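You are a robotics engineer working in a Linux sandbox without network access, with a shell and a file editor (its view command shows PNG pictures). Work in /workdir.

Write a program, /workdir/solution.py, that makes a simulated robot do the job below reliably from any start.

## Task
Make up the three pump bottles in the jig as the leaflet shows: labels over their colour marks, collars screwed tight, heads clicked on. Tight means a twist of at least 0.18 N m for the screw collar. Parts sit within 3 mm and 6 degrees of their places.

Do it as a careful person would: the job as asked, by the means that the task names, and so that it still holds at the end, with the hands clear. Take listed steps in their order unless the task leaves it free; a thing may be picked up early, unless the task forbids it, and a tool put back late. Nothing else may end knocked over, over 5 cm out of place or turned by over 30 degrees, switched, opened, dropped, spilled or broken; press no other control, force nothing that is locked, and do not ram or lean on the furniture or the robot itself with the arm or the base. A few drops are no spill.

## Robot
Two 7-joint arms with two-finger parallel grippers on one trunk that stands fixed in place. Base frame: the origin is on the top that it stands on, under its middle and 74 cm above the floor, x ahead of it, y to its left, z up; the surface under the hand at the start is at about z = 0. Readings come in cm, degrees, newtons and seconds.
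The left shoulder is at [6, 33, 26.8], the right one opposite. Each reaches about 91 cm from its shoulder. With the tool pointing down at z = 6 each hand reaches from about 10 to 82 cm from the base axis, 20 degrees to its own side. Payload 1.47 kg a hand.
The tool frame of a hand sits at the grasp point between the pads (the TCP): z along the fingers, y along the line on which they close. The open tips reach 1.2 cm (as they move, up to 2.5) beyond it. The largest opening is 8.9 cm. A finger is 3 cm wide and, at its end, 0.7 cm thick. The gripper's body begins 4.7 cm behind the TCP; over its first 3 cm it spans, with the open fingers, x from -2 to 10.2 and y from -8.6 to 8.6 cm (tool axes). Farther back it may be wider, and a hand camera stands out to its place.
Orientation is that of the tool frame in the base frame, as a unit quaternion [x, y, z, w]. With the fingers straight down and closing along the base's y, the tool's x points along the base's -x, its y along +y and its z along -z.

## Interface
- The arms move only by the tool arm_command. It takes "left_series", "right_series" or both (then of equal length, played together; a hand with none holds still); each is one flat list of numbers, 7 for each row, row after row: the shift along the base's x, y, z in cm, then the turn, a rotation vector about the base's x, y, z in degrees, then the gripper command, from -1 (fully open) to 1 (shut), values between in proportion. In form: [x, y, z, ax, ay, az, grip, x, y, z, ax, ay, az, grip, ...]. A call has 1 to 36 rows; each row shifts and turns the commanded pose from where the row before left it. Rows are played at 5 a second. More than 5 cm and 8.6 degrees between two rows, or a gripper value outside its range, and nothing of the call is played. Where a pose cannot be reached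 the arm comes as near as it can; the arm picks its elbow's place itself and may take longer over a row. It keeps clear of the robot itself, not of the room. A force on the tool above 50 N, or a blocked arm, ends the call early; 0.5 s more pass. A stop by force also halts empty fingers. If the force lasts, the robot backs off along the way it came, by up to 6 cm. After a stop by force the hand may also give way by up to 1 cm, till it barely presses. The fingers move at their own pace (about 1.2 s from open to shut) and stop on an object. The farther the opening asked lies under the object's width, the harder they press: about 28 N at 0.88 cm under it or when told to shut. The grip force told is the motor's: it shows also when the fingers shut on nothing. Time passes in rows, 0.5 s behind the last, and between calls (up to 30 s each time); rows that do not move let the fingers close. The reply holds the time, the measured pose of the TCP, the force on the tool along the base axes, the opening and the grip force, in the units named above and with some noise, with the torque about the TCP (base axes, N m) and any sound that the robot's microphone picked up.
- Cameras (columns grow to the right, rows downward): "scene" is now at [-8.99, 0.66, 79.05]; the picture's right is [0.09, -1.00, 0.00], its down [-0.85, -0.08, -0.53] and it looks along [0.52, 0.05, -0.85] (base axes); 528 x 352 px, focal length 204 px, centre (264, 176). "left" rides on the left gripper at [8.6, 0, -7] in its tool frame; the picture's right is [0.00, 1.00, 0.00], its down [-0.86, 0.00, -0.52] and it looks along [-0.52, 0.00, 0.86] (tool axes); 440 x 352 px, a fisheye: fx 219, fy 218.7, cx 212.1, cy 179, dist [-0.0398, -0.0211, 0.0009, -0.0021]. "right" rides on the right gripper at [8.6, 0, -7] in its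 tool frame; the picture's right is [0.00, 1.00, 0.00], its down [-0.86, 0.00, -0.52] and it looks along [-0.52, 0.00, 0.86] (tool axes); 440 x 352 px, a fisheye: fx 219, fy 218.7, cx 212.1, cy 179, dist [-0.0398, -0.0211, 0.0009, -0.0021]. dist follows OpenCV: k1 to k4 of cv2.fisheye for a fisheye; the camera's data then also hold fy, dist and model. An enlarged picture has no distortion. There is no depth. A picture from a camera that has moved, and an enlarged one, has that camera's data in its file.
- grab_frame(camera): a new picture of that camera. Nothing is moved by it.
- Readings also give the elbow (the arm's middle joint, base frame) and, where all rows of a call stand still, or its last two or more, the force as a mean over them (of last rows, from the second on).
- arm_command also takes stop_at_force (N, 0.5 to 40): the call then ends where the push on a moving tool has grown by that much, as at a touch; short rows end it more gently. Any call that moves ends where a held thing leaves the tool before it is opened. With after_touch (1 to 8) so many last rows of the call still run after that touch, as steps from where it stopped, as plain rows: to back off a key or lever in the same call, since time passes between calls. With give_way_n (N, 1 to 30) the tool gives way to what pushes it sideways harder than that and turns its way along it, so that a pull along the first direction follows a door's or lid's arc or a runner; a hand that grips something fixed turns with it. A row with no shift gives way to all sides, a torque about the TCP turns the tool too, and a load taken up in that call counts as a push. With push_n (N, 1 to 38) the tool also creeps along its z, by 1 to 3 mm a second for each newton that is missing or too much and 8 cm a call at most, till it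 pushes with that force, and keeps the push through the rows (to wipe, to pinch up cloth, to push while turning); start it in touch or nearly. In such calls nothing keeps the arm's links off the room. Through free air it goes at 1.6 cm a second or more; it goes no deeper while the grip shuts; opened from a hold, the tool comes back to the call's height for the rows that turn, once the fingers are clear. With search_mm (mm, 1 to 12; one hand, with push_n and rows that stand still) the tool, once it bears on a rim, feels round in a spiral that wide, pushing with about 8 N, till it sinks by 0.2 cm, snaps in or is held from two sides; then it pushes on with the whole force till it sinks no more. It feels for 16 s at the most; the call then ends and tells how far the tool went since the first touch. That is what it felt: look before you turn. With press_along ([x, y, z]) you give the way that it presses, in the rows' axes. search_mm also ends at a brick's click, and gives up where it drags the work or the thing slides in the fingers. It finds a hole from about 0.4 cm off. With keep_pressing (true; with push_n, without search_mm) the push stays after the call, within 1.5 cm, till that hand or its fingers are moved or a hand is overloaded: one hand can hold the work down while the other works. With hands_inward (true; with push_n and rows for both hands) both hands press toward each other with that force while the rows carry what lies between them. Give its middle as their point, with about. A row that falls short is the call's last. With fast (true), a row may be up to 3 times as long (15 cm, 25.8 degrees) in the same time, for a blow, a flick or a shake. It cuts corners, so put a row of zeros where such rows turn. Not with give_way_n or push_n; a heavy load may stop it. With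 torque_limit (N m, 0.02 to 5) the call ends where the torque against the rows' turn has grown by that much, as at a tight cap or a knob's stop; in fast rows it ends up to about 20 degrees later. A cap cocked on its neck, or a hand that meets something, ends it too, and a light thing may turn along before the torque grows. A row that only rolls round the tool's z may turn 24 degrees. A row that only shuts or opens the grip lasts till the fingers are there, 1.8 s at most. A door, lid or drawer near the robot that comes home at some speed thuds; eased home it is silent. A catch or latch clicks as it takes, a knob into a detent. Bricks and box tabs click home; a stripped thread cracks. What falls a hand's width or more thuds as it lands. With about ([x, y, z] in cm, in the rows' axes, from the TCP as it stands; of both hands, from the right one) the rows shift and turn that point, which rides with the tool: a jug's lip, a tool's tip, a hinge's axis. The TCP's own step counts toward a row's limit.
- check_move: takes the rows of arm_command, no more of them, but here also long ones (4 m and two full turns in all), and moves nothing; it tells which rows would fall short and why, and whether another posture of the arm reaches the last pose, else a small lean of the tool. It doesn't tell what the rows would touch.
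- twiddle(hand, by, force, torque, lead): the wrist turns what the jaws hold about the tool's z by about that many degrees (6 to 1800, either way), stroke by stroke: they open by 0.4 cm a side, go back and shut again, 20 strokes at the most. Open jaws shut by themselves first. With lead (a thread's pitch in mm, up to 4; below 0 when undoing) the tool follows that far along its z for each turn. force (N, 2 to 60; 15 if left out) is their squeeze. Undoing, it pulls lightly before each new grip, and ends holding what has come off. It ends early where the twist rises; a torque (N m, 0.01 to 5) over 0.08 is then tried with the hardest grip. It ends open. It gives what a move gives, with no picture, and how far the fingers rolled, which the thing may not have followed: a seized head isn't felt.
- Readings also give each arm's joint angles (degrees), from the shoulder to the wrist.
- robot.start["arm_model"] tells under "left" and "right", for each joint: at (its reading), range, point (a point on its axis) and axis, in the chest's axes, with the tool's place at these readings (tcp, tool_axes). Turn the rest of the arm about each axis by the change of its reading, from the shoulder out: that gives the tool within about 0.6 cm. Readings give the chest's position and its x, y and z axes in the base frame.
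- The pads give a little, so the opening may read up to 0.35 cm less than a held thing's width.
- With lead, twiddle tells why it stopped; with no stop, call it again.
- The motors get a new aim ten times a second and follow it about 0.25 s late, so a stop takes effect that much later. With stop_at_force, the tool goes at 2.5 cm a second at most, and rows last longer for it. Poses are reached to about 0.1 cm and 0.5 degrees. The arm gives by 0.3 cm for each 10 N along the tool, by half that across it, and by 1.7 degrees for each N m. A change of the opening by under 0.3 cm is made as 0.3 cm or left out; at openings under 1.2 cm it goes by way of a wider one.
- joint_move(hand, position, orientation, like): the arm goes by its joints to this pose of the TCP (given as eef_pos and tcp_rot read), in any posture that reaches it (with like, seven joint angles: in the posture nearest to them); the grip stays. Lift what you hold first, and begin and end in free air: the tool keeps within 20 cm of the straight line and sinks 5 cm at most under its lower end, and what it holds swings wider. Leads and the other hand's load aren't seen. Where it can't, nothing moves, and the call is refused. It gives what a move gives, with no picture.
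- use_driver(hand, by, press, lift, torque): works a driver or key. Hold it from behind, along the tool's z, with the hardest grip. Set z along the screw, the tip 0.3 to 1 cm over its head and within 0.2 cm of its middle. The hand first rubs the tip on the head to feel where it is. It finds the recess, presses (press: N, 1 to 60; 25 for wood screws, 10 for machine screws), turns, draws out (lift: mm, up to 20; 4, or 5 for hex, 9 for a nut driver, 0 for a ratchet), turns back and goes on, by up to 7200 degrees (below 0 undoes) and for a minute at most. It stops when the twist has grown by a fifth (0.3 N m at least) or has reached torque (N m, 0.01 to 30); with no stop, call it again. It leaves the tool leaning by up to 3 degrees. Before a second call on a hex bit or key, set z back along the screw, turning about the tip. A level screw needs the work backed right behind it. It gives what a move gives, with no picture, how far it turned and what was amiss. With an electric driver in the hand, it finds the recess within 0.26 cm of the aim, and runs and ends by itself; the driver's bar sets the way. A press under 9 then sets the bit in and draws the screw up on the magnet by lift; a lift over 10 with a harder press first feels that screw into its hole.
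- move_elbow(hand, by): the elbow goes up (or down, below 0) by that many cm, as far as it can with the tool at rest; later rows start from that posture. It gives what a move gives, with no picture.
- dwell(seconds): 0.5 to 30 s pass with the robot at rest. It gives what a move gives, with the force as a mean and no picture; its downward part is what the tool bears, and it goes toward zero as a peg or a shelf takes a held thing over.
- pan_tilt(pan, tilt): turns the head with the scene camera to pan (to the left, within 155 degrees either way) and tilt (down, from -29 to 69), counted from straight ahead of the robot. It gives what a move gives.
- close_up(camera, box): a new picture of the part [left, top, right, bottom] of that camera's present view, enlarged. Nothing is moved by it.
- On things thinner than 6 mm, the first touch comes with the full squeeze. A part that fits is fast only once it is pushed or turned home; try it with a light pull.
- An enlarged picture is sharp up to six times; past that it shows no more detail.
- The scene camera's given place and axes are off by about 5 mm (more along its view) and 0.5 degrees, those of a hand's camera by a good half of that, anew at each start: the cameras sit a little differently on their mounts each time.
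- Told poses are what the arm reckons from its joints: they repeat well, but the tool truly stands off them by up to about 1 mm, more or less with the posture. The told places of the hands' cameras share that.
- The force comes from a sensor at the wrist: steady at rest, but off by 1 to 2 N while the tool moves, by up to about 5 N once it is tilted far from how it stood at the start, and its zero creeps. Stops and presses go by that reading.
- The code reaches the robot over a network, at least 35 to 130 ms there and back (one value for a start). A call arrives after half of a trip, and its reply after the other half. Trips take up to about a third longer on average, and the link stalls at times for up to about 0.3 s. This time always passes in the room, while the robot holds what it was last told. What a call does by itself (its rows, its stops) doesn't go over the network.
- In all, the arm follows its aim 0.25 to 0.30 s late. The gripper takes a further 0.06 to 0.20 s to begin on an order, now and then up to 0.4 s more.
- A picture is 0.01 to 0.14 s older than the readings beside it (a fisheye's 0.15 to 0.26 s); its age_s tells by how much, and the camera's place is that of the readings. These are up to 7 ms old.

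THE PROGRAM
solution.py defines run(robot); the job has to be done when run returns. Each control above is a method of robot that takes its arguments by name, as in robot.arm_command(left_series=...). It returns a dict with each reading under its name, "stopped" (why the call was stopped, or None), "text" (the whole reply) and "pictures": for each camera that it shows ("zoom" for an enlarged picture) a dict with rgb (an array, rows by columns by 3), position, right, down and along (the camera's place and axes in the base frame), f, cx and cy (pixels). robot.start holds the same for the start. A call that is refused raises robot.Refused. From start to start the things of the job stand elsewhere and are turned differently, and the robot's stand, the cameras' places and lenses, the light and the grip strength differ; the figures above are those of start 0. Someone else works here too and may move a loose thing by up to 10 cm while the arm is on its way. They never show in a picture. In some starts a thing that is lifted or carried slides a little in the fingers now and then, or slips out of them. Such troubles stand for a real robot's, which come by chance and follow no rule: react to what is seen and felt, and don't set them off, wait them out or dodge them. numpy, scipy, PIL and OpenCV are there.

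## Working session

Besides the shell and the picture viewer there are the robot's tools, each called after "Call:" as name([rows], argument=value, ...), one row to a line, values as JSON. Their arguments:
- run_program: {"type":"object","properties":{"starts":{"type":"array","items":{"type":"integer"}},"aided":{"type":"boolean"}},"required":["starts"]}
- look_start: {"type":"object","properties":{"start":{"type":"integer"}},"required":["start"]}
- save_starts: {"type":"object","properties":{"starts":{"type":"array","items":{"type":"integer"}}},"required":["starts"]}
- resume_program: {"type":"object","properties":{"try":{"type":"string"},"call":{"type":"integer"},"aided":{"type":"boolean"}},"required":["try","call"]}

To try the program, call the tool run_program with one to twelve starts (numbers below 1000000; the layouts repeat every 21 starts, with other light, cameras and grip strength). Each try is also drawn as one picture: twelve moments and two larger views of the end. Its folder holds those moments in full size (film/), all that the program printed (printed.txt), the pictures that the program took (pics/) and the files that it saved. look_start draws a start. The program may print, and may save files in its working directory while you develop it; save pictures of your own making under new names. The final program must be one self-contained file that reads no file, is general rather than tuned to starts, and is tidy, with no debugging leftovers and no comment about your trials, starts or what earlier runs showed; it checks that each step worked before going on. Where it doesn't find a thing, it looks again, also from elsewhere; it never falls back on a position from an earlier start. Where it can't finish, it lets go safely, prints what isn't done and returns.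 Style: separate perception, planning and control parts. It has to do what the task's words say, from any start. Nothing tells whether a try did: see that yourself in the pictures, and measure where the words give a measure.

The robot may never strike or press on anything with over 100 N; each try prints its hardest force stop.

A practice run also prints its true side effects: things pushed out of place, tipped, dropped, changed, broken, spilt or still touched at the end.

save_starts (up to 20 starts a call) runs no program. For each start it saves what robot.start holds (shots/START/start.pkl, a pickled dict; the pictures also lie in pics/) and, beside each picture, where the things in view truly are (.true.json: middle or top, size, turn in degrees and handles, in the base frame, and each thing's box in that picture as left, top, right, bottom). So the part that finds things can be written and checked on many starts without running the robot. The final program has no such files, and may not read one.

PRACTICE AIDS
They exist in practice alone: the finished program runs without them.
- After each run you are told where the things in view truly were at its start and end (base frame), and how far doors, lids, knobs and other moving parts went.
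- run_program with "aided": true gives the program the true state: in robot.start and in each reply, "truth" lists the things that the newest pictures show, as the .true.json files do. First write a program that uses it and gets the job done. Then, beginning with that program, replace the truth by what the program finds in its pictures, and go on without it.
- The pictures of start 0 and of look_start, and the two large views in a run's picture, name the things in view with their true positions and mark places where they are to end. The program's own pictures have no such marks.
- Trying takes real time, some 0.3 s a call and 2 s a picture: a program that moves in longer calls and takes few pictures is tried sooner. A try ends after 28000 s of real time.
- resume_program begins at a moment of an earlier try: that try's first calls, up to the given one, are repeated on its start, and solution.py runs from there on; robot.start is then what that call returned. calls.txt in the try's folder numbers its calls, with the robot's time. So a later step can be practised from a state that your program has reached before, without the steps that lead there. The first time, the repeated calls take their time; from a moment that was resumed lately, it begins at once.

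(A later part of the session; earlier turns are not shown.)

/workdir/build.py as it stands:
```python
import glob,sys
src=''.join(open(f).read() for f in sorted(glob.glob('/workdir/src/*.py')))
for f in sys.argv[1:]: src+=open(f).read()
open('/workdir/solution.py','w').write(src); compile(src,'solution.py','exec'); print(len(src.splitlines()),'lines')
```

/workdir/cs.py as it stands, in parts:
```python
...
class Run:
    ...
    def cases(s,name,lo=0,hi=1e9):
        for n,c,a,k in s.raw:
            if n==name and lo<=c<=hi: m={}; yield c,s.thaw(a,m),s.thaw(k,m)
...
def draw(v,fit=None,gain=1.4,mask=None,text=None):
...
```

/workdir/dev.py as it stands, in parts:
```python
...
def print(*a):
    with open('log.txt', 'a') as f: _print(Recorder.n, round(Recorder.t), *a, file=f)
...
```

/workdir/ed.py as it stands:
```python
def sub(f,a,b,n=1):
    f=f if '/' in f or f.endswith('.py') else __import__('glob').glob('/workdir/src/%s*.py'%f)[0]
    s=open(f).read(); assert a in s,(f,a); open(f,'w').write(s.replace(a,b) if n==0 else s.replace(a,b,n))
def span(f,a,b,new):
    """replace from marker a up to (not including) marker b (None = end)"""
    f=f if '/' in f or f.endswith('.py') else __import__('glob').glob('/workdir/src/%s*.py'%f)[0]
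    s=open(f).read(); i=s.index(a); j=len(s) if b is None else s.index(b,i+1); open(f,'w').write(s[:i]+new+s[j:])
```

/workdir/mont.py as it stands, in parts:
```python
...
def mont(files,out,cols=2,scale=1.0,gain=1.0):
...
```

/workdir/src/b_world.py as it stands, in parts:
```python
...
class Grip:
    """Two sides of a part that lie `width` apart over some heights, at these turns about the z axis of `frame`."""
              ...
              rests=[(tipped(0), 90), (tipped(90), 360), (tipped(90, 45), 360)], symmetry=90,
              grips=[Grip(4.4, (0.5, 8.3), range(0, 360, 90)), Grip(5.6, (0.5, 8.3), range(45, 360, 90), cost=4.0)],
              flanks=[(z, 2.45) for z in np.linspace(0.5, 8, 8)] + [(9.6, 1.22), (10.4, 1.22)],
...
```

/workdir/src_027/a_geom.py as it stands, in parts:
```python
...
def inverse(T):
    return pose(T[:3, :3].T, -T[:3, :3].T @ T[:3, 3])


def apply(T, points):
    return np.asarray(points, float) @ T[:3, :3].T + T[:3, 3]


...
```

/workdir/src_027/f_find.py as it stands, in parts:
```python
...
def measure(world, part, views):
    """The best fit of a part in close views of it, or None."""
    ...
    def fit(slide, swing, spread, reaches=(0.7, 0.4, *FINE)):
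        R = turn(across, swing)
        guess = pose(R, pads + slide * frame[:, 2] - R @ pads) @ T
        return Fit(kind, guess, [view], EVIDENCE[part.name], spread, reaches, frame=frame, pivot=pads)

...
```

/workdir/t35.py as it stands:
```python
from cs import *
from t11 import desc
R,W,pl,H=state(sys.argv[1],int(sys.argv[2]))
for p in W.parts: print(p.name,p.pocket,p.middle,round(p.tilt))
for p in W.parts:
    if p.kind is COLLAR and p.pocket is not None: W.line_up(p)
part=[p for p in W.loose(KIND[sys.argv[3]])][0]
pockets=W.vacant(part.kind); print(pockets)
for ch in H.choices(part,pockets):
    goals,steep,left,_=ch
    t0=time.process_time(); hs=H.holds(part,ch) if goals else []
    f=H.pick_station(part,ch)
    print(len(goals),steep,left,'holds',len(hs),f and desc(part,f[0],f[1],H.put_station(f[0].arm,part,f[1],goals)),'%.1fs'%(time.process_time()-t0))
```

```bash
cd /workdir && awk '$1>=1381 && $1<=1560' runs/028_start70/log.txt | cut -c1-170; echo; awk '$1>=612 && $1<=707' runs/028_start64/log.txt | cut -c1-170; echo;  awk '$1>=316 && $1<=465' runs/028_start80/log.txt | cut -c1-170; echo; awk '$1>=1130 && $1<=1390' runs/028_start81/log.txt | cut -c1-150 | grep -v " fit collar" ; awk '$1>=1130 && $1<=1390' runs/028_start81/log.txt | grep " fit collar" | head -5
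```

```text
1381 2179    ## joint_move stopped (right hand): the held thing left the tool; the commanded pose is now the measured one thud
1381 2179 Setback: the right arm was stopped on its way: stopped (right hand): the held thing left the tool; the commanded pose is now the measured one.
1401 2200 candidate head 0.49 [ 36.49 -42.36   2.13] None False
1408 2210 locate head (0.62, array([0.62, 0.62]), array([ 36.44, -42.39,   2.1 ]), 0)
1408 2210 candidate head 0.35 [42.11 16.16  2.19] None False
1417 2226 locate head (0.14, array([0.22, 0.  ]), array([42.97, 15.41,  2.19]), 90)
1423 2236 locate head (0.09, array([0.22, 0.02, 0.  ]), array([42.98, 15.86,  2.19]), 90)
1423 2236 candidate head 0.33 [ 43.24 -15.02   2.19] None False
1432 2248 locate head (0.22, array([0.22]), array([ 42.31, -14.34,   6.59]), 90)
1436 2253 locate head (0.22, array([0.22]), array([ 42.31, -14.34,   6.59]), 90)
1436 2253 candidate head 0.29 [50.28 13.42  2.15] None False
1448 2271 locate head (0.16, array([0.05, 0.27]), array([49.17, 15.25,  2.19]), 90)
1454 2280 locate head (0.13, array([0.05, 0.03, 0.25]), array([49.17, 13.89,  2.19]), 90)
1454 2280 candidate head 0.22 [ 36.97 -31.83   2.15] None False
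1463 2292 locate head (0.4, array([0.33, 0.54]), array([ 36.93, -31.93,   2.12]), 180)
1470 2300 locate head (0.28, array([0.43, 0.15]), array([ 36.96, -31.91,   2.13]), 180)
1474 2305 locate head (0.26, array([0.25, 0.43, 0.14]), array([ 36.96, -31.9 ,   2.13]), 180)
1474 2305 Setback: the head is no longer where it was.
1493 2325 candidate head 0.49 [ 36.51 -42.39   2.14] None False
1500 2336 locate head (0.62, array([0.66, 0.59]), array([ 36.46, -42.38,   2.12]), 0)
1500 2336 candidate head 0.38 [49.97 15.76  2.19] None False
1509 2352 locate head (0.17, array([0.24, 0.09]), array([49.38, 15.73,  2.19]), 90)
1515 2361 locate head (0.14, array([0.24, 0.01, 0.07]), array([49.37, 15.57,  2.19]), 90)
1515 2361 candidate head 0.26 [ 36.99 -31.82   1.25] None False
1524 2373 locate head (0.28, array([0.23, 0.32]), array([ 36.93, -31.91,   2.17]), 180)
1530 2383 locate head (0.34, array([0.22, 0.32, 0.54]), array([ 36.91, -31.9 ,   2.15]), 180)
1539 2395 inspect collar 2 0.8 [-0.02 -0.03  0.  ] 0.5 166.8
1547 2404 locate head (0.31, array([0.19, 0.46]), array([ 36.95, -31.92,   2.14]), 180)
1551 2409 locate head (0.24, array([0.14, 0.16, 0.52]), array([ 36.95, -31.92,   2.14]), 180)
1551 2409 Setback: the head is no longer where it was.

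612 861 DROP insert [36.82 -8.43 27.3 ]
612 861 Setback: test drop 3.
631 881 candidate insert 0.07 [ 43.65 -22.5    4.72] None True
631 881 candidate insert 0.22 [ 60.44 -37.03   0.87] None False
666 938 candidate insert 0.16 [ 57.84 -31.88   0.87] None False
701 987 candidate insert 0.17 [ 55.46 -31.91   0.87] None False
707 998 inspect pink bottle 0 0.68 [ 0.01  0.01 -0.11] 0.6 -1.0
707 998 label pink bottle [0.98 0.11 0.5  0.  ]
707 998 Setback: one insert is not to be found.

316 426 DROP insert [ 40.65 -11.39  26.41]
316 426 Setback: test drop 1.
336 449 candidate insert 0.29 [42.95  2.29  2.91] None True
342 459 locate insert (-0.07, array([-0.12,  0.  ]), array([42.58,  2.62,  1.77]), 84)
346 463 locate insert (-0.08, array([-0.15, -0.07, -0.03]), array([42.65,  2.36,  1.77]), 84)
346 463 candidate insert 0.21 [42.98  1.66  2.47] None True
346 463 candidate insert 0.23 [ 55.57 -24.43   0.87] None False
358 486 locate insert (0.22, array([0.22, 0.23]), array([ 55.06, -21.34,   0.88]), 84)
362 492 locate insert (0.21, array([0.31, 0.16, 0.15]), array([ 55.35, -22.35,   0.87]), 84)
362 492 candidate insert 0.21 [44.01 30.78  1.77] None False
362 492 candidate head 0.61 [50.57 -8.28  2.16] None False
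370 502 locate head (0.7, array([0.64, 0.76]), array([50.44, -8.16,  2.12]), 0)
370 502 candidate head 0.45 [ 44.31 -24.34   2.16] None False
378 514 locate head (0.66, array([0.55, 0.79]), array([ 44.17, -24.3 ,   2.09]), 0)
378 514 candidate head 0.32 [51.33 -9.75  2.13] None False
386 526 locate head (0.35, array([0.38, 0.29]), array([51.39, -9.43,  1.44]), 164)
420 578 candidate insert 0.19 [ 70.76 -14.4    1.77] None False
456 629 candidate insert 0.21 [ 68.84 -17.28   0.86] None False
465 645 inspect blue bottle 2 0.41 [-0.16  0.16  0.  ] 0.8 -0.7
465 645 label blue bottle [0.96 0.   0.5  0.06]
465 645 Setback: one insert is not to be found.

1247 1862 Setback: the collar does not go into its place.
1253 1866 aim insert 0.79 [ 0.15  0.01 -0.  ] [39.08 12.9  13.1 ]
1268 1885 confirm collar 0.59 [-0.6   0.14  0.02] 0.0 [38.44 13.02 12.51]
1278 1899 inspect collar 0 0.8 [-0.08 -0.07  1.52] 0.2 114.0
1278 1899 The collar does not sit right.
1278 1899 Setback: the collar is not where it was.
1298 1920 candidate collar 0.36 [ 31.05 -39.52   1.59] None False
1307 1933 locate collar (0.19, array([0.09, 0.33]), array([ 31.62, -39.77,   1.58]), 90)
1310 1936 locate collar (0.17, array([0.14, 0.17, 0.21]), array([ 30.97, -39.81,   1.59]), 90)
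1310 1936 candidate collar 0.0 [39.08 12.9  13.4 ] 0 False
1344 1986 candidate collar 0.0 [39.08 12.9  13.4 ] 0 False
1380 2034 candidate collar 0.0 [39.08 12.9  13.4 ] 0 False
1390 2048 inspect insert 0 0.34 [ 0.16  0.04 -0.01] 0.4 141.0
1390 2048 Setback: one collar is not to be found.
1131 1742 fit collar [-0.02  0.02] 8 0.88 [0.3 1.3 0.1]
1138 1749 fit collar [-0.07  0.01] 3 0.91 [ 0.1  1.5 -0.7]
1140 1751 fit collar [-0.03 -0.02] 8 0.89 [-0.1  1.6 -0.3]
1149 1760 fit collar [ 0.07 -0.01] 3 0.85 [ 0.1  1.4 -0.6]
1151 1762 fit collar [0.08 0.02] 8 0.84 [ 0.   1.6 -0.6]
```

```bash
cd /workdir && awk '$1>=1040 && $1<=1140' runs/028_start81/log.txt | cut -c1-150; python3 - <<'E'
from cs import *
ims=[]
R=Run('028_start70')
for c,a,k in R.cases('measure',1474,1474):
    W,part,views=a; fit=measure(W,part,views); ims+=[draw(v,fit,text=str(v.call)) for v in views[:2]]
    print([t for t in views[0].truth if 'head' in t['name']])
R=Run('028_start81')
for c,a,k in R.cases('measure',1278,1278):
    W,part,views=a; fit=measure(W,part,views); ims+=[draw(v,fit,text=str(v.call)) for v in views[:1]]
for c,a,k in R.cases('fit_in_hand',1050,1140):
    last=a
part,T,v,tool,w=last; ims.append(draw(v,text=str(v.call)))
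for run,lo in (('028_start64',631),('028_start80',336)):
    R=Run(run)
    for c,a,k in R.cases('hunt',lo,lo):
        ims+=[draw(v,text=str(v.call)) for v in a[3]]; print([t for t in a[3][0].truth if 'insert' in t['name']])
mont(ims,'v/a.png',4)
E
```

```text
1046 1635 in hand collar [-0.06  0.08 -0.18] 1.8183729769885673
1050 1647 set down -0.03307741828327071
1060 1659 locate collar (0.74, array([0.65, 0.87]), array([24.99, -3.55,  2.4 ]), 90)
1060 1659 plan collar [24.43 -2.85  2.4 ] 90 left cost 5.3 w 3.1 pitch 35 mount
1066 1670 confirm collar 0.8 [-0.05 -0.03 -0.  ] 0.4 [24.38 -2.88  2.39]
1073 1678 grip collar 3.12 3.12
1082 1690 aim insert 0.73 [ 0.04  0.02 -0.  ] [38.93 12.89 13.1 ]
1087 1696 fit collar [-0.02 -0.01] 3 2.98 [-0.2  1.  -1.2]
1089 1700 fit collar [ 0.03 -0.  ] 8 0.83 [-0.3  1.2 -0.6]
1098 1708 fit collar [-0.03  0.04] 3 0.84 [-0.5  1.3 -0.9]
1100 1711 fit collar [0.01 0.02] 8 0.84 [-0.4  1.  -0.5]
1109 1719 fit collar [ 0.03 -0.  ] 3 0.82 [ 0.   1.2 -0.5]
1111 1722 fit collar [ 0.07 -0.01] 8 0.82 [ 0.1  1.1 -0.5]
1118 1728 fit collar [-0.    0.01] 3 0.84 [ 0.1  1.1 -0.9]
1120 1731 fit collar [-0.01  0.01] 8 0.83 [ 0.   1.4 -0.8]
1129 1740 fit collar [-0.03  0.03] 3 0.87 [ 0.   1.8 -0.6]
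1131 1742 fit collar [-0.02  0.02] 8 0.88 [0.3 1.3 0.1]
1138 1749 fit collar [-0.07  0.01] 3 0.91 [ 0.1  1.5 -0.7]
1140 1751 fit collar [-0.03 -0.02] 8 0.89 [-0.1  1.6 -0.3]
[{'name': 'pump head', 'centre': [35.6, -43.0, 2.2], 'size': [2.6, 4.7, 2.5], 'yaw': -58.0, 'tilt': 0, 'foot_top_z': [0.9, 3.4]}, {'name': 'pump head', 'centre': [38.0, -15.5, 16.7], 'size': [2.6, 4.7, 2.5], 'yaw': -91.0, 'tilt': 0, 'foot_top_z': [15.5, 18.0]}, {'name': 'pump head', 'centre': [37.6, -31.2, 2.2], 'size': [2.6, 4.7, 2.5], 'yaw': -37.0, 'tilt': 180, 'foot_top_z': [0.9, 3.4]}]
[{'name': 'pump insert', 'centre': [36.6, -11.9, 10.2], 'size': [2.3, 2.3, 12.4], 'yaw': -137.0, 'tilt': 40, 'foot_top_z': [4.4, 16.0]}, {'name': 'pump insert', 'centre': [39.1, -15.6, 10.5], 'size': [2.3, 2.3, 12.4], 'yaw': -123.0, 'tilt': 0, 'foot_top_z': [4.3, 16.7]}, {'name': 'pump insert', 'centre': [39.1, -23.9, 10.5], 'size': [2.3, 2.3, 12.4], 'yaw': 175.0, 'tilt': 0, 'foot_top_z': [4.3, 16.7]}]
[{'name': 'pump insert', 'centre': [39.0, 2.9, 10.5], 'size': [2.3, 2.3, 12.4], 'yaw': -132.0, 'tilt': 0, 'foot_top_z': [4.3, 16.7]}, {'name': 'pump insert', 'centre': [39.1, -5.5, 10.5], 'size': [2.3, 2.3, 12.4], 'yaw': -130.0, 'tilt': 0, 'foot_top_z': [4.3, 16.7]}, {'name': 'pump insert', 'centre': [40.7, -11.6, 11.5], 'size': [2.3, 2.3, 12.4], 'yaw': -117.0, 'tilt': 7, 'foot_top_z': [5.1, 17.8]}]
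```

View /workdir/v/a.png

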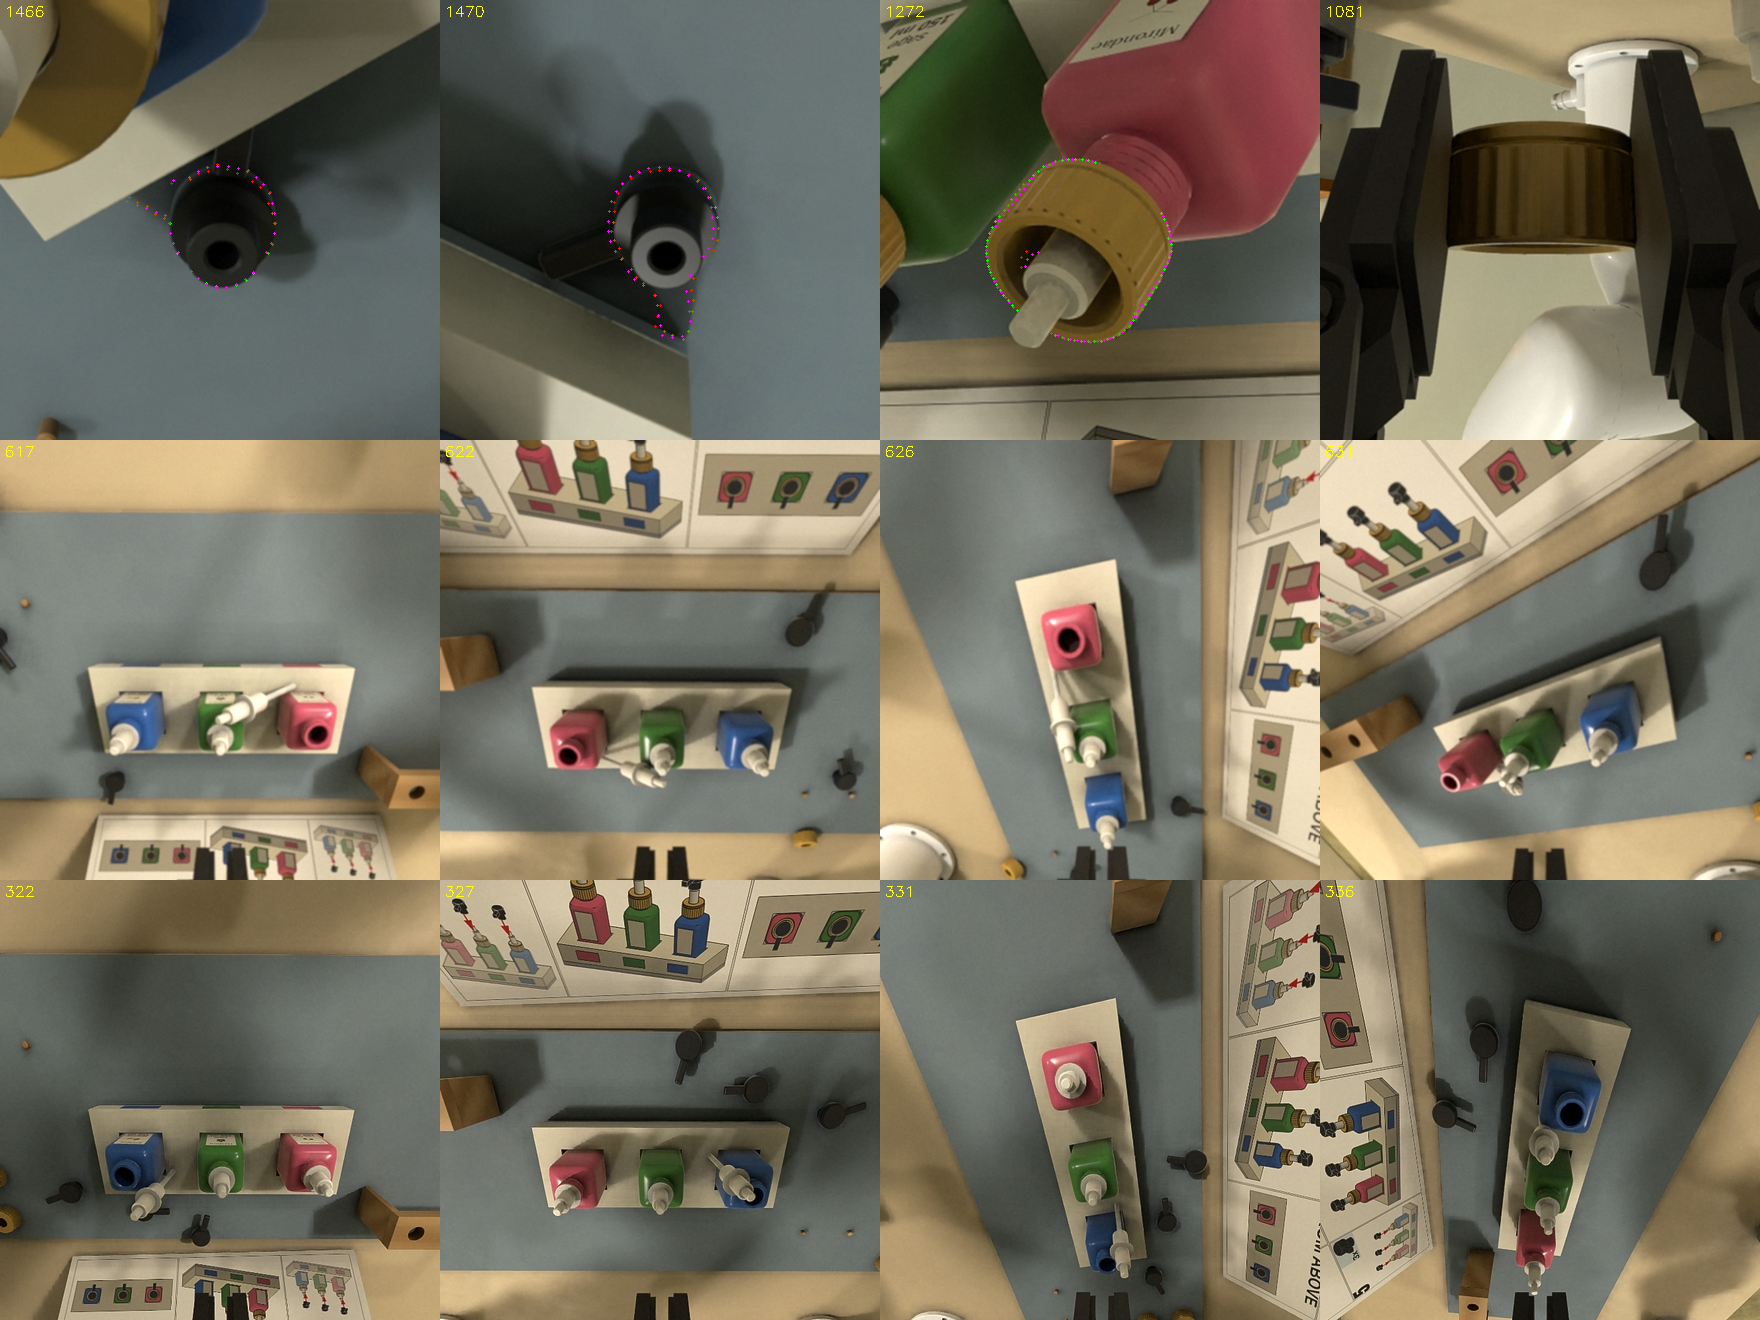

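```bash
cd /workdir && python3 build.py dev.py; awk '$1>=492 && $1<=690' runs/028_start96/log.txt | cut -c1-150; awk '$1>=607 && $1<=665' runs/028_start97/log.txt | cut -c1-150; python3 t35.py 028_start96 602 bottle | tail -8;  python3 t35.py 028_start97 657 bottle | tail -8; python3 - <<'E'
from cs import *
ims=[]
for run,n in (('028_start96',602),('028_start97',657)):
    R=Run(run)
    for c,a,k in R.cases('measure',n,n):
        W,part,views=a; fit=measure(W,part,views); ims+=[draw(v,fit,text=str(v.call)) for v in views[:2]]; print(apply(inverse(W.bench),part.middle),fit.T[:3,:3])
mont(ims,'v/a.png',4)
E
```

```text
2769 lines
492 714 DROP green bottle [35.79 15.26 15.77]
492 714 Setback: test drop 4.
512 735 candidate green bottle 0.53 [37.56 21.71  3.12] None True
519 746 locate green bottle (0.57, array([0.51, 0.63]), array([37.48, 21.79,  3.04]), 90)
519 746 candidate insert -0.03 [51.74 23.24  1.47] None True
519 746 candidate insert 0.74 [46.09 15.49 12.16] None False
526 760 locate insert (0.84, array([0.82, 0.87]), array([46.1 , 15.46,  7.71]), 0)
526 760 candidate insert -0.07 [51.7 18.7  1.4] None True
526 760 candidate insert 0.74 [46.1  21.49 12.15] None False
533 771 locate insert (0.84, array([0.86, 0.82]), array([46.12, 21.48,  7.69]), 0)
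533 771 candidate insert 0.0 [51.87 23.85  1.07] None True
533 771 candidate insert 0.71 [46.12 27.49 12.14] None False
540 782 locate insert (0.79, array([0.78, 0.79]), array([46.13, 27.46,  7.65]), 1)
547 790 locate green bottle (0.65, array([0.63, 0.68]), array([37.48, 21.77,  3.04]), 90)
555 801 locate blue bottle (0.75, array([0.68, 0.82]), array([ 40.23, -29.14,   6.25]), 0)
555 801 label blue bottle [0.  0.5 0.5 1. ]
555 801 plan blue bottle [ 40.23 -29.14   0.87] 0 right cost 1.1 w 4.4 pitch 0 mount
560 807 confirm blue bottle 0.8 [ 0.02 -0.04 -0.02] 0.0 [ 40.25 -29.19   0.85]
569 818 grip blue bottle 4.4 4.4
579 831 aim jig 0.93 [ 0.03  0.04 -0.  ]
588 841 fit blue bottle [0.05 0.09] 3 2.8 [-0.2  0.5 -0.6]
590 845 fit blue bottle [0.06 0.04] 8 0.05 [-0.4  0.4  0.4]
602 862 locate green bottle (0.65, array([0.65, 0.66]), array([37.5 , 21.72,  3.05]), 90)
602 862 Setback: no bottle can be grasped.
610 873 locate green bottle (0.66, array([0.7 , 0.62]), array([37.49, 21.74,  3.05]), 90)
610 873 Setback: no bottle can be grasped.
618 883 locate green bottle (0.6, array([0.64, 0.56]), array([37.46, 21.73,  3.03]), 90)
618 883 plan green bottle [37.63 16.35  3.02] 90 left cost 17.7 w 4.4 pitch 25 stage
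623 895 confirm green bottle 0.69 [-0.06 -0.05 -0.03] 0.4 [37.58 16.3   2.99]
634 909 Setback: the hand met something on its way to the green bottle.
654 930 candidate green bottle 0.52 [37.55 21.74  3.02] None True
661 941 locate green bottle (0.58, array([0.52, 0.64]), array([37.47, 21.77,  3.04]), 90)
661 941 candidate insert 0.01 [52.13 25.17  0.39] None True
661 941 candidate insert 0.74 [46.1  21.51 12.14] None False
668 954 locate insert (0.78, array([0.77, 0.79]), array([46.1 , 21.45,  7.69]), 1)
668 954 candidate insert 0.01 [51.75 24.19  1.45] None True
668 954 candidate insert 0.72 [46.09 15.51 12.14] None False
675 966 locate insert (0.82, array([0.82, 0.82]), array([46.12, 15.42,  7.71]), 1)
675 966 candidate insert 0.01 [52.04 24.02  0.63] None True
675 966 candidate insert 0.67 [46.13 27.51 12.14] None False
682 979 locate insert (0.8, array([0.8 , 0.81]), array([46.13, 27.49,  7.69]), 0)
689 988 locate green bottle (0.56, array([0.5 , 0.62]), array([37.52, 21.76,  3.04]), 90)
689 988 Setback: no bottle can be grasped.
607 942 DROP blue bottle [38.12  7.97 19.81]
607 942 Setback: test drop 5.
629 971 candidate blue bottle 0.69 [42.04 15.78  3.25] None True
636 984 locate blue bottle (0.7, array([0.6 , 0.81]), array([42. , 15.8,  3.1]), 90)
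636 984 candidate insert 0.04 [51.72 21.33  1.08] None True
636 984 candidate insert 0.71 [46.01 15.43 12.2 ] None False
643 996 locate insert (0.8, array([0.78, 0.83]), array([45.97, 15.43,  7.69]), 0)
643 996 candidate collar 0.69 [49.07  1.78  1.79] None False
650 1007 locate collar (0.82, array([0.86, 0.79]), array([49.11,  1.85,  1.8 ]), 0)
657 1017 locate blue bottle (0.68, array([0.73, 0.6 ]), array([42.  , 15.77,  3.06]), 90)
657 1017 Setback: no bottle can be grasped.
665 1028 locate blue bottle (0.7, array([0.6, 0.8]), array([42.01, 15.78,  3.05]), 90)
665 1028 Setback: no bottle can be grasped.
insert None [46.1  21.5  12.09] 0
insert None [46.08 27.5  12.05] 1
blue bottle 2 [ 39.05 -14.07   9.12] 0
[1]
72 90 0 holds 0 None 1.1s
72 180 6 holds 0 None 2.0s
72 180 12 holds 0 None 2.0s
72 180 30 holds 0 None 2.1s
blue bottle None [42.  15.8  3.1] 90
insert None [45.98 15.46 12.09] 0
collar None [49.11  1.85  1.8 ] 0
[2]
72 90 0 holds 0 None 1.2s
72 180 6 holds 0 None 2.2s
72 180 12 holds 0 None 2.2s
72 180 30 holds 0 None 2.4s
[-1.49 27.38  3.04] [[ 0.    1.   -0.03]
 [-0.    0.03  1.  ]
 [ 1.   -0.    0.  ]]
[ 3.15 21.29  3.1 ] [[-0.    0.97  0.24]
 [ 0.   -0.24  0.97]
 [ 1.    0.    0.  ]]
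```

View /workdir/v/a.png

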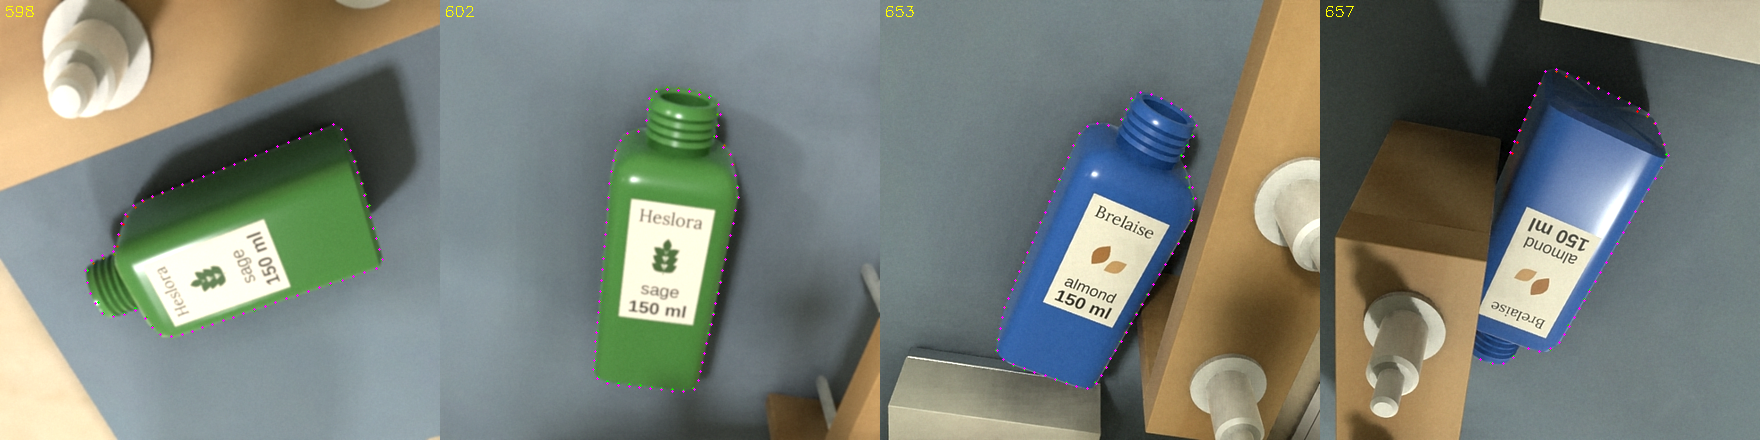

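```bash
cd /workdir && python3 - <<'E'
from ed import *
sub('b_',"Grip(5.6, (0.5, 8.3), range(45, 360, 90), cost=4.0)],","Grip(5.6, (0.5, 8.3), range(45, 360, 90), cost=4.0),\n                     Grip(2.4, (9.25, 10.7), cost=4.0)],")
E
python3 build.py dev.py; python3 t35.py 028_start96 602 bottle | tail -4;  python3 t35.py 028_start97 657 bottle | tail -4; cat t57.py; cat t56.py
```

```text
2770 lines
72 90 0 holds 21 l cost 9.7 hold 7.9 w2.4/4.2 pitch 45 tilt 45 az -88 tip [-0.95  0.   10.51] | put 1.2 pocket None tilt 45 az 60 yaw 60 3.0s
72 180 6 holds 26 r cost 9.8 hold 7.7 w2.4/4.2 pitch 90 tilt 15 az 2 tip [-0.53  0.14 11.03] | put 1.6 pocket None tilt 15 az -148 yaw -90 4.0s
72 180 12 holds 32 r cost 10.2 hold 8.2 w2.4/3.0 pitch 90 tilt 0 az 60 tip [-0.55  0.   11.03] | put 1.5 pocket None tilt 0 az 30 yaw 30 4.3s
72 180 30 holds 34 r cost 10.2 hold 8.2 w2.4/3.0 pitch 90 tilt 0 az 60 tip [-0.55  0.   11.03] | put 1.5 pocket None tilt 0 az 30 yaw 30 4.4s
72 90 0 holds 0 None 1.9s
72 180 6 holds 0 None 3.5s
72 180 12 holds 0 None 3.6s
72 180 30 holds 0 None 3.7s
from t56 import *
exec(open('/workdir/src/g_hunt.py').read())
par=int(sys.argv[1])
for n,(s,c,W,part,views,X,t,earlier) in enumerate(drops(sys.argv[2].split(','))):
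    b=apply(inverse(W.bench),X)
    if n%2!=par or abs(b[1])>18 or abs(b[0])>13: continue
    vs=[views[k] for k in(1,7,13,4,10)][:int(sys.argv[3])]; t0=time.process_time(); part=Part(part.kind,pose(),part.colour); kind=part.kind
    h=RodSearch(W,part,W.bench[:3,3]+(1,0,3),vs); Ts=h.poses(); row=[]
    for sc,T in zip(h.top,Ts):
        m=apply(T,kind.middle); covers=[v.cover(hiders(v,m,blockers(W))) for v in vs]
        f=max((Fit(kind,T@pose(turn(UP,r)),vs,outline_evidence(part),ANYHOW,(1.6,0.8,0.5,*FINE) if kind is BOTTLE else (0.6,*FINE),covers) for r in((0,22,45,67) if kind is BOTTLE else (0,))),key=lambda f:f.score); m=apply(f.T,kind.middle); d=math.dist(m,X)
        row.append('%.2f/%.2f%s'%(sc,f.score,'(OK %.1f)'%d if d<1.5 else '(e)' if any(math.dist(m,e)<3 for e in earlier) else '~' if d<6 else ''))
    print(s,c,b.round(),t['tilt'],'%.0fs'%(time.process_time()-t0),*row,flush=True)
from t51 import *
def drops(kinds=('insert','bottle')):
    for s in (9,15,17,0,1,6,7,10,18,8,22):
        R=Run('026_start%d'%s); earlier=[]
        for c,(W,part,views,X),k in R.cases('drop'):
            if part.kind.name in kinds:
                t=min((t for v in views for t in v.truth or []),key=lambda t:math.dist(t['centre'],X))
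                yield s,c,W,part,views,np.array(X),t,list(earlier)
            earlier.append(np.array(X))
if __name__=='__main__':
  ims=[]
  for s,c,W,part,views,X,t,earlier in drops(('insert','bottle','collar','head')):
    b=apply(inverse(W.bench),X)
    odd=t['tilt']>10 and abs(t['tilt']-(84 if part.kind is INSERT else 90))>4 and t['tilt']<170 or X[2]>(4 if part.kind is not BOTTLE else 7)
    print(s,c,part.name,b,t['tilt'],len(views),'*'*int(odd))
    if odd:
        v=max(views,key=lambda v:v.scale(X)); v=[v for v in views if v.zoom][-1]; ims.append(cv2.resize(draw(v,text='%d %d'%(s,c),gain=1.2),(300,300)))
  mont(ims,'v/a.png',6)
```

```bash
cd /workdir && ls && wc -l src/*.py && cat build.py
```

```text
build.py
cam0.py
carve.py
cs.py
data.py
dev.py
drop.py
e1.py
e2.py
ed.py
exp1.py
exp2.py
exp3.py
exp4.py
exp5.py
exp6.py
exp7.py
exp8.py
exp9.py
exp_util.py
fake.py
gather.py
ih1.pkl
ih2.pkl
jm.pkl
jm23.pkl
kin0.py
lay.py
lib.py
meas.py
mont.py
o1.txt
o2.txt
ov.py
pics
replay.py
runs
shots
show.py
solution.py
src
src_017
src_023
src_024
src_025
src_026b
src_027
start0
t1.py
t10.py
t11.py
t12.py
t13.py
t14.py
t15.py
t16.py
t17.py
t18.py
t19.py
t2.py
t20.py
t21.py
t22.py
t23.py
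t24.py
t25.py
t26.py
t27.py
t28.py
t29.py
t3.py
t30.py
t31.py
t32.py
t33.py
t34.py
t35.py
t36.py
t37.py
t38.py
t39.py
t4.py
t40.py
t41.py
t42.py
t43.py
t44.py
t45.py
t46.py
t47.py
t48.py
t5.py
t50.py
t51.py
t52.py
t53.py
t54.py
t55.py
t56.py
t57.py
t58.py
t6.py
t7.py
t7s.py
t8.py
t9.py
v
    96 src/a_geom.py
   329 src/b_world.py
   151 src/c_view.py
   130 src/d_colour.py
   170 src/e_fit.py
   205 src/f_find.py
   125 src/g_hunt.py
   102 src/k_kin.py
   281 src/l_plan.py
   286 src/l_reach.py
   203 src/m_control.py
   239 src/p_eyes.py
   215 src/q_skills.py
   179 src/r_job.py
  2711 total
import glob,sys
src=''.join(open(f).read() for f in sorted(glob.glob('/workdir/src/*.py')))
for f in sys.argv[1:]: src+=open(f).read()
open('/workdir/solution.py','w').write(src); compile(src,'solution.py','exec'); print(len(src.splitlines()),'lines')
```

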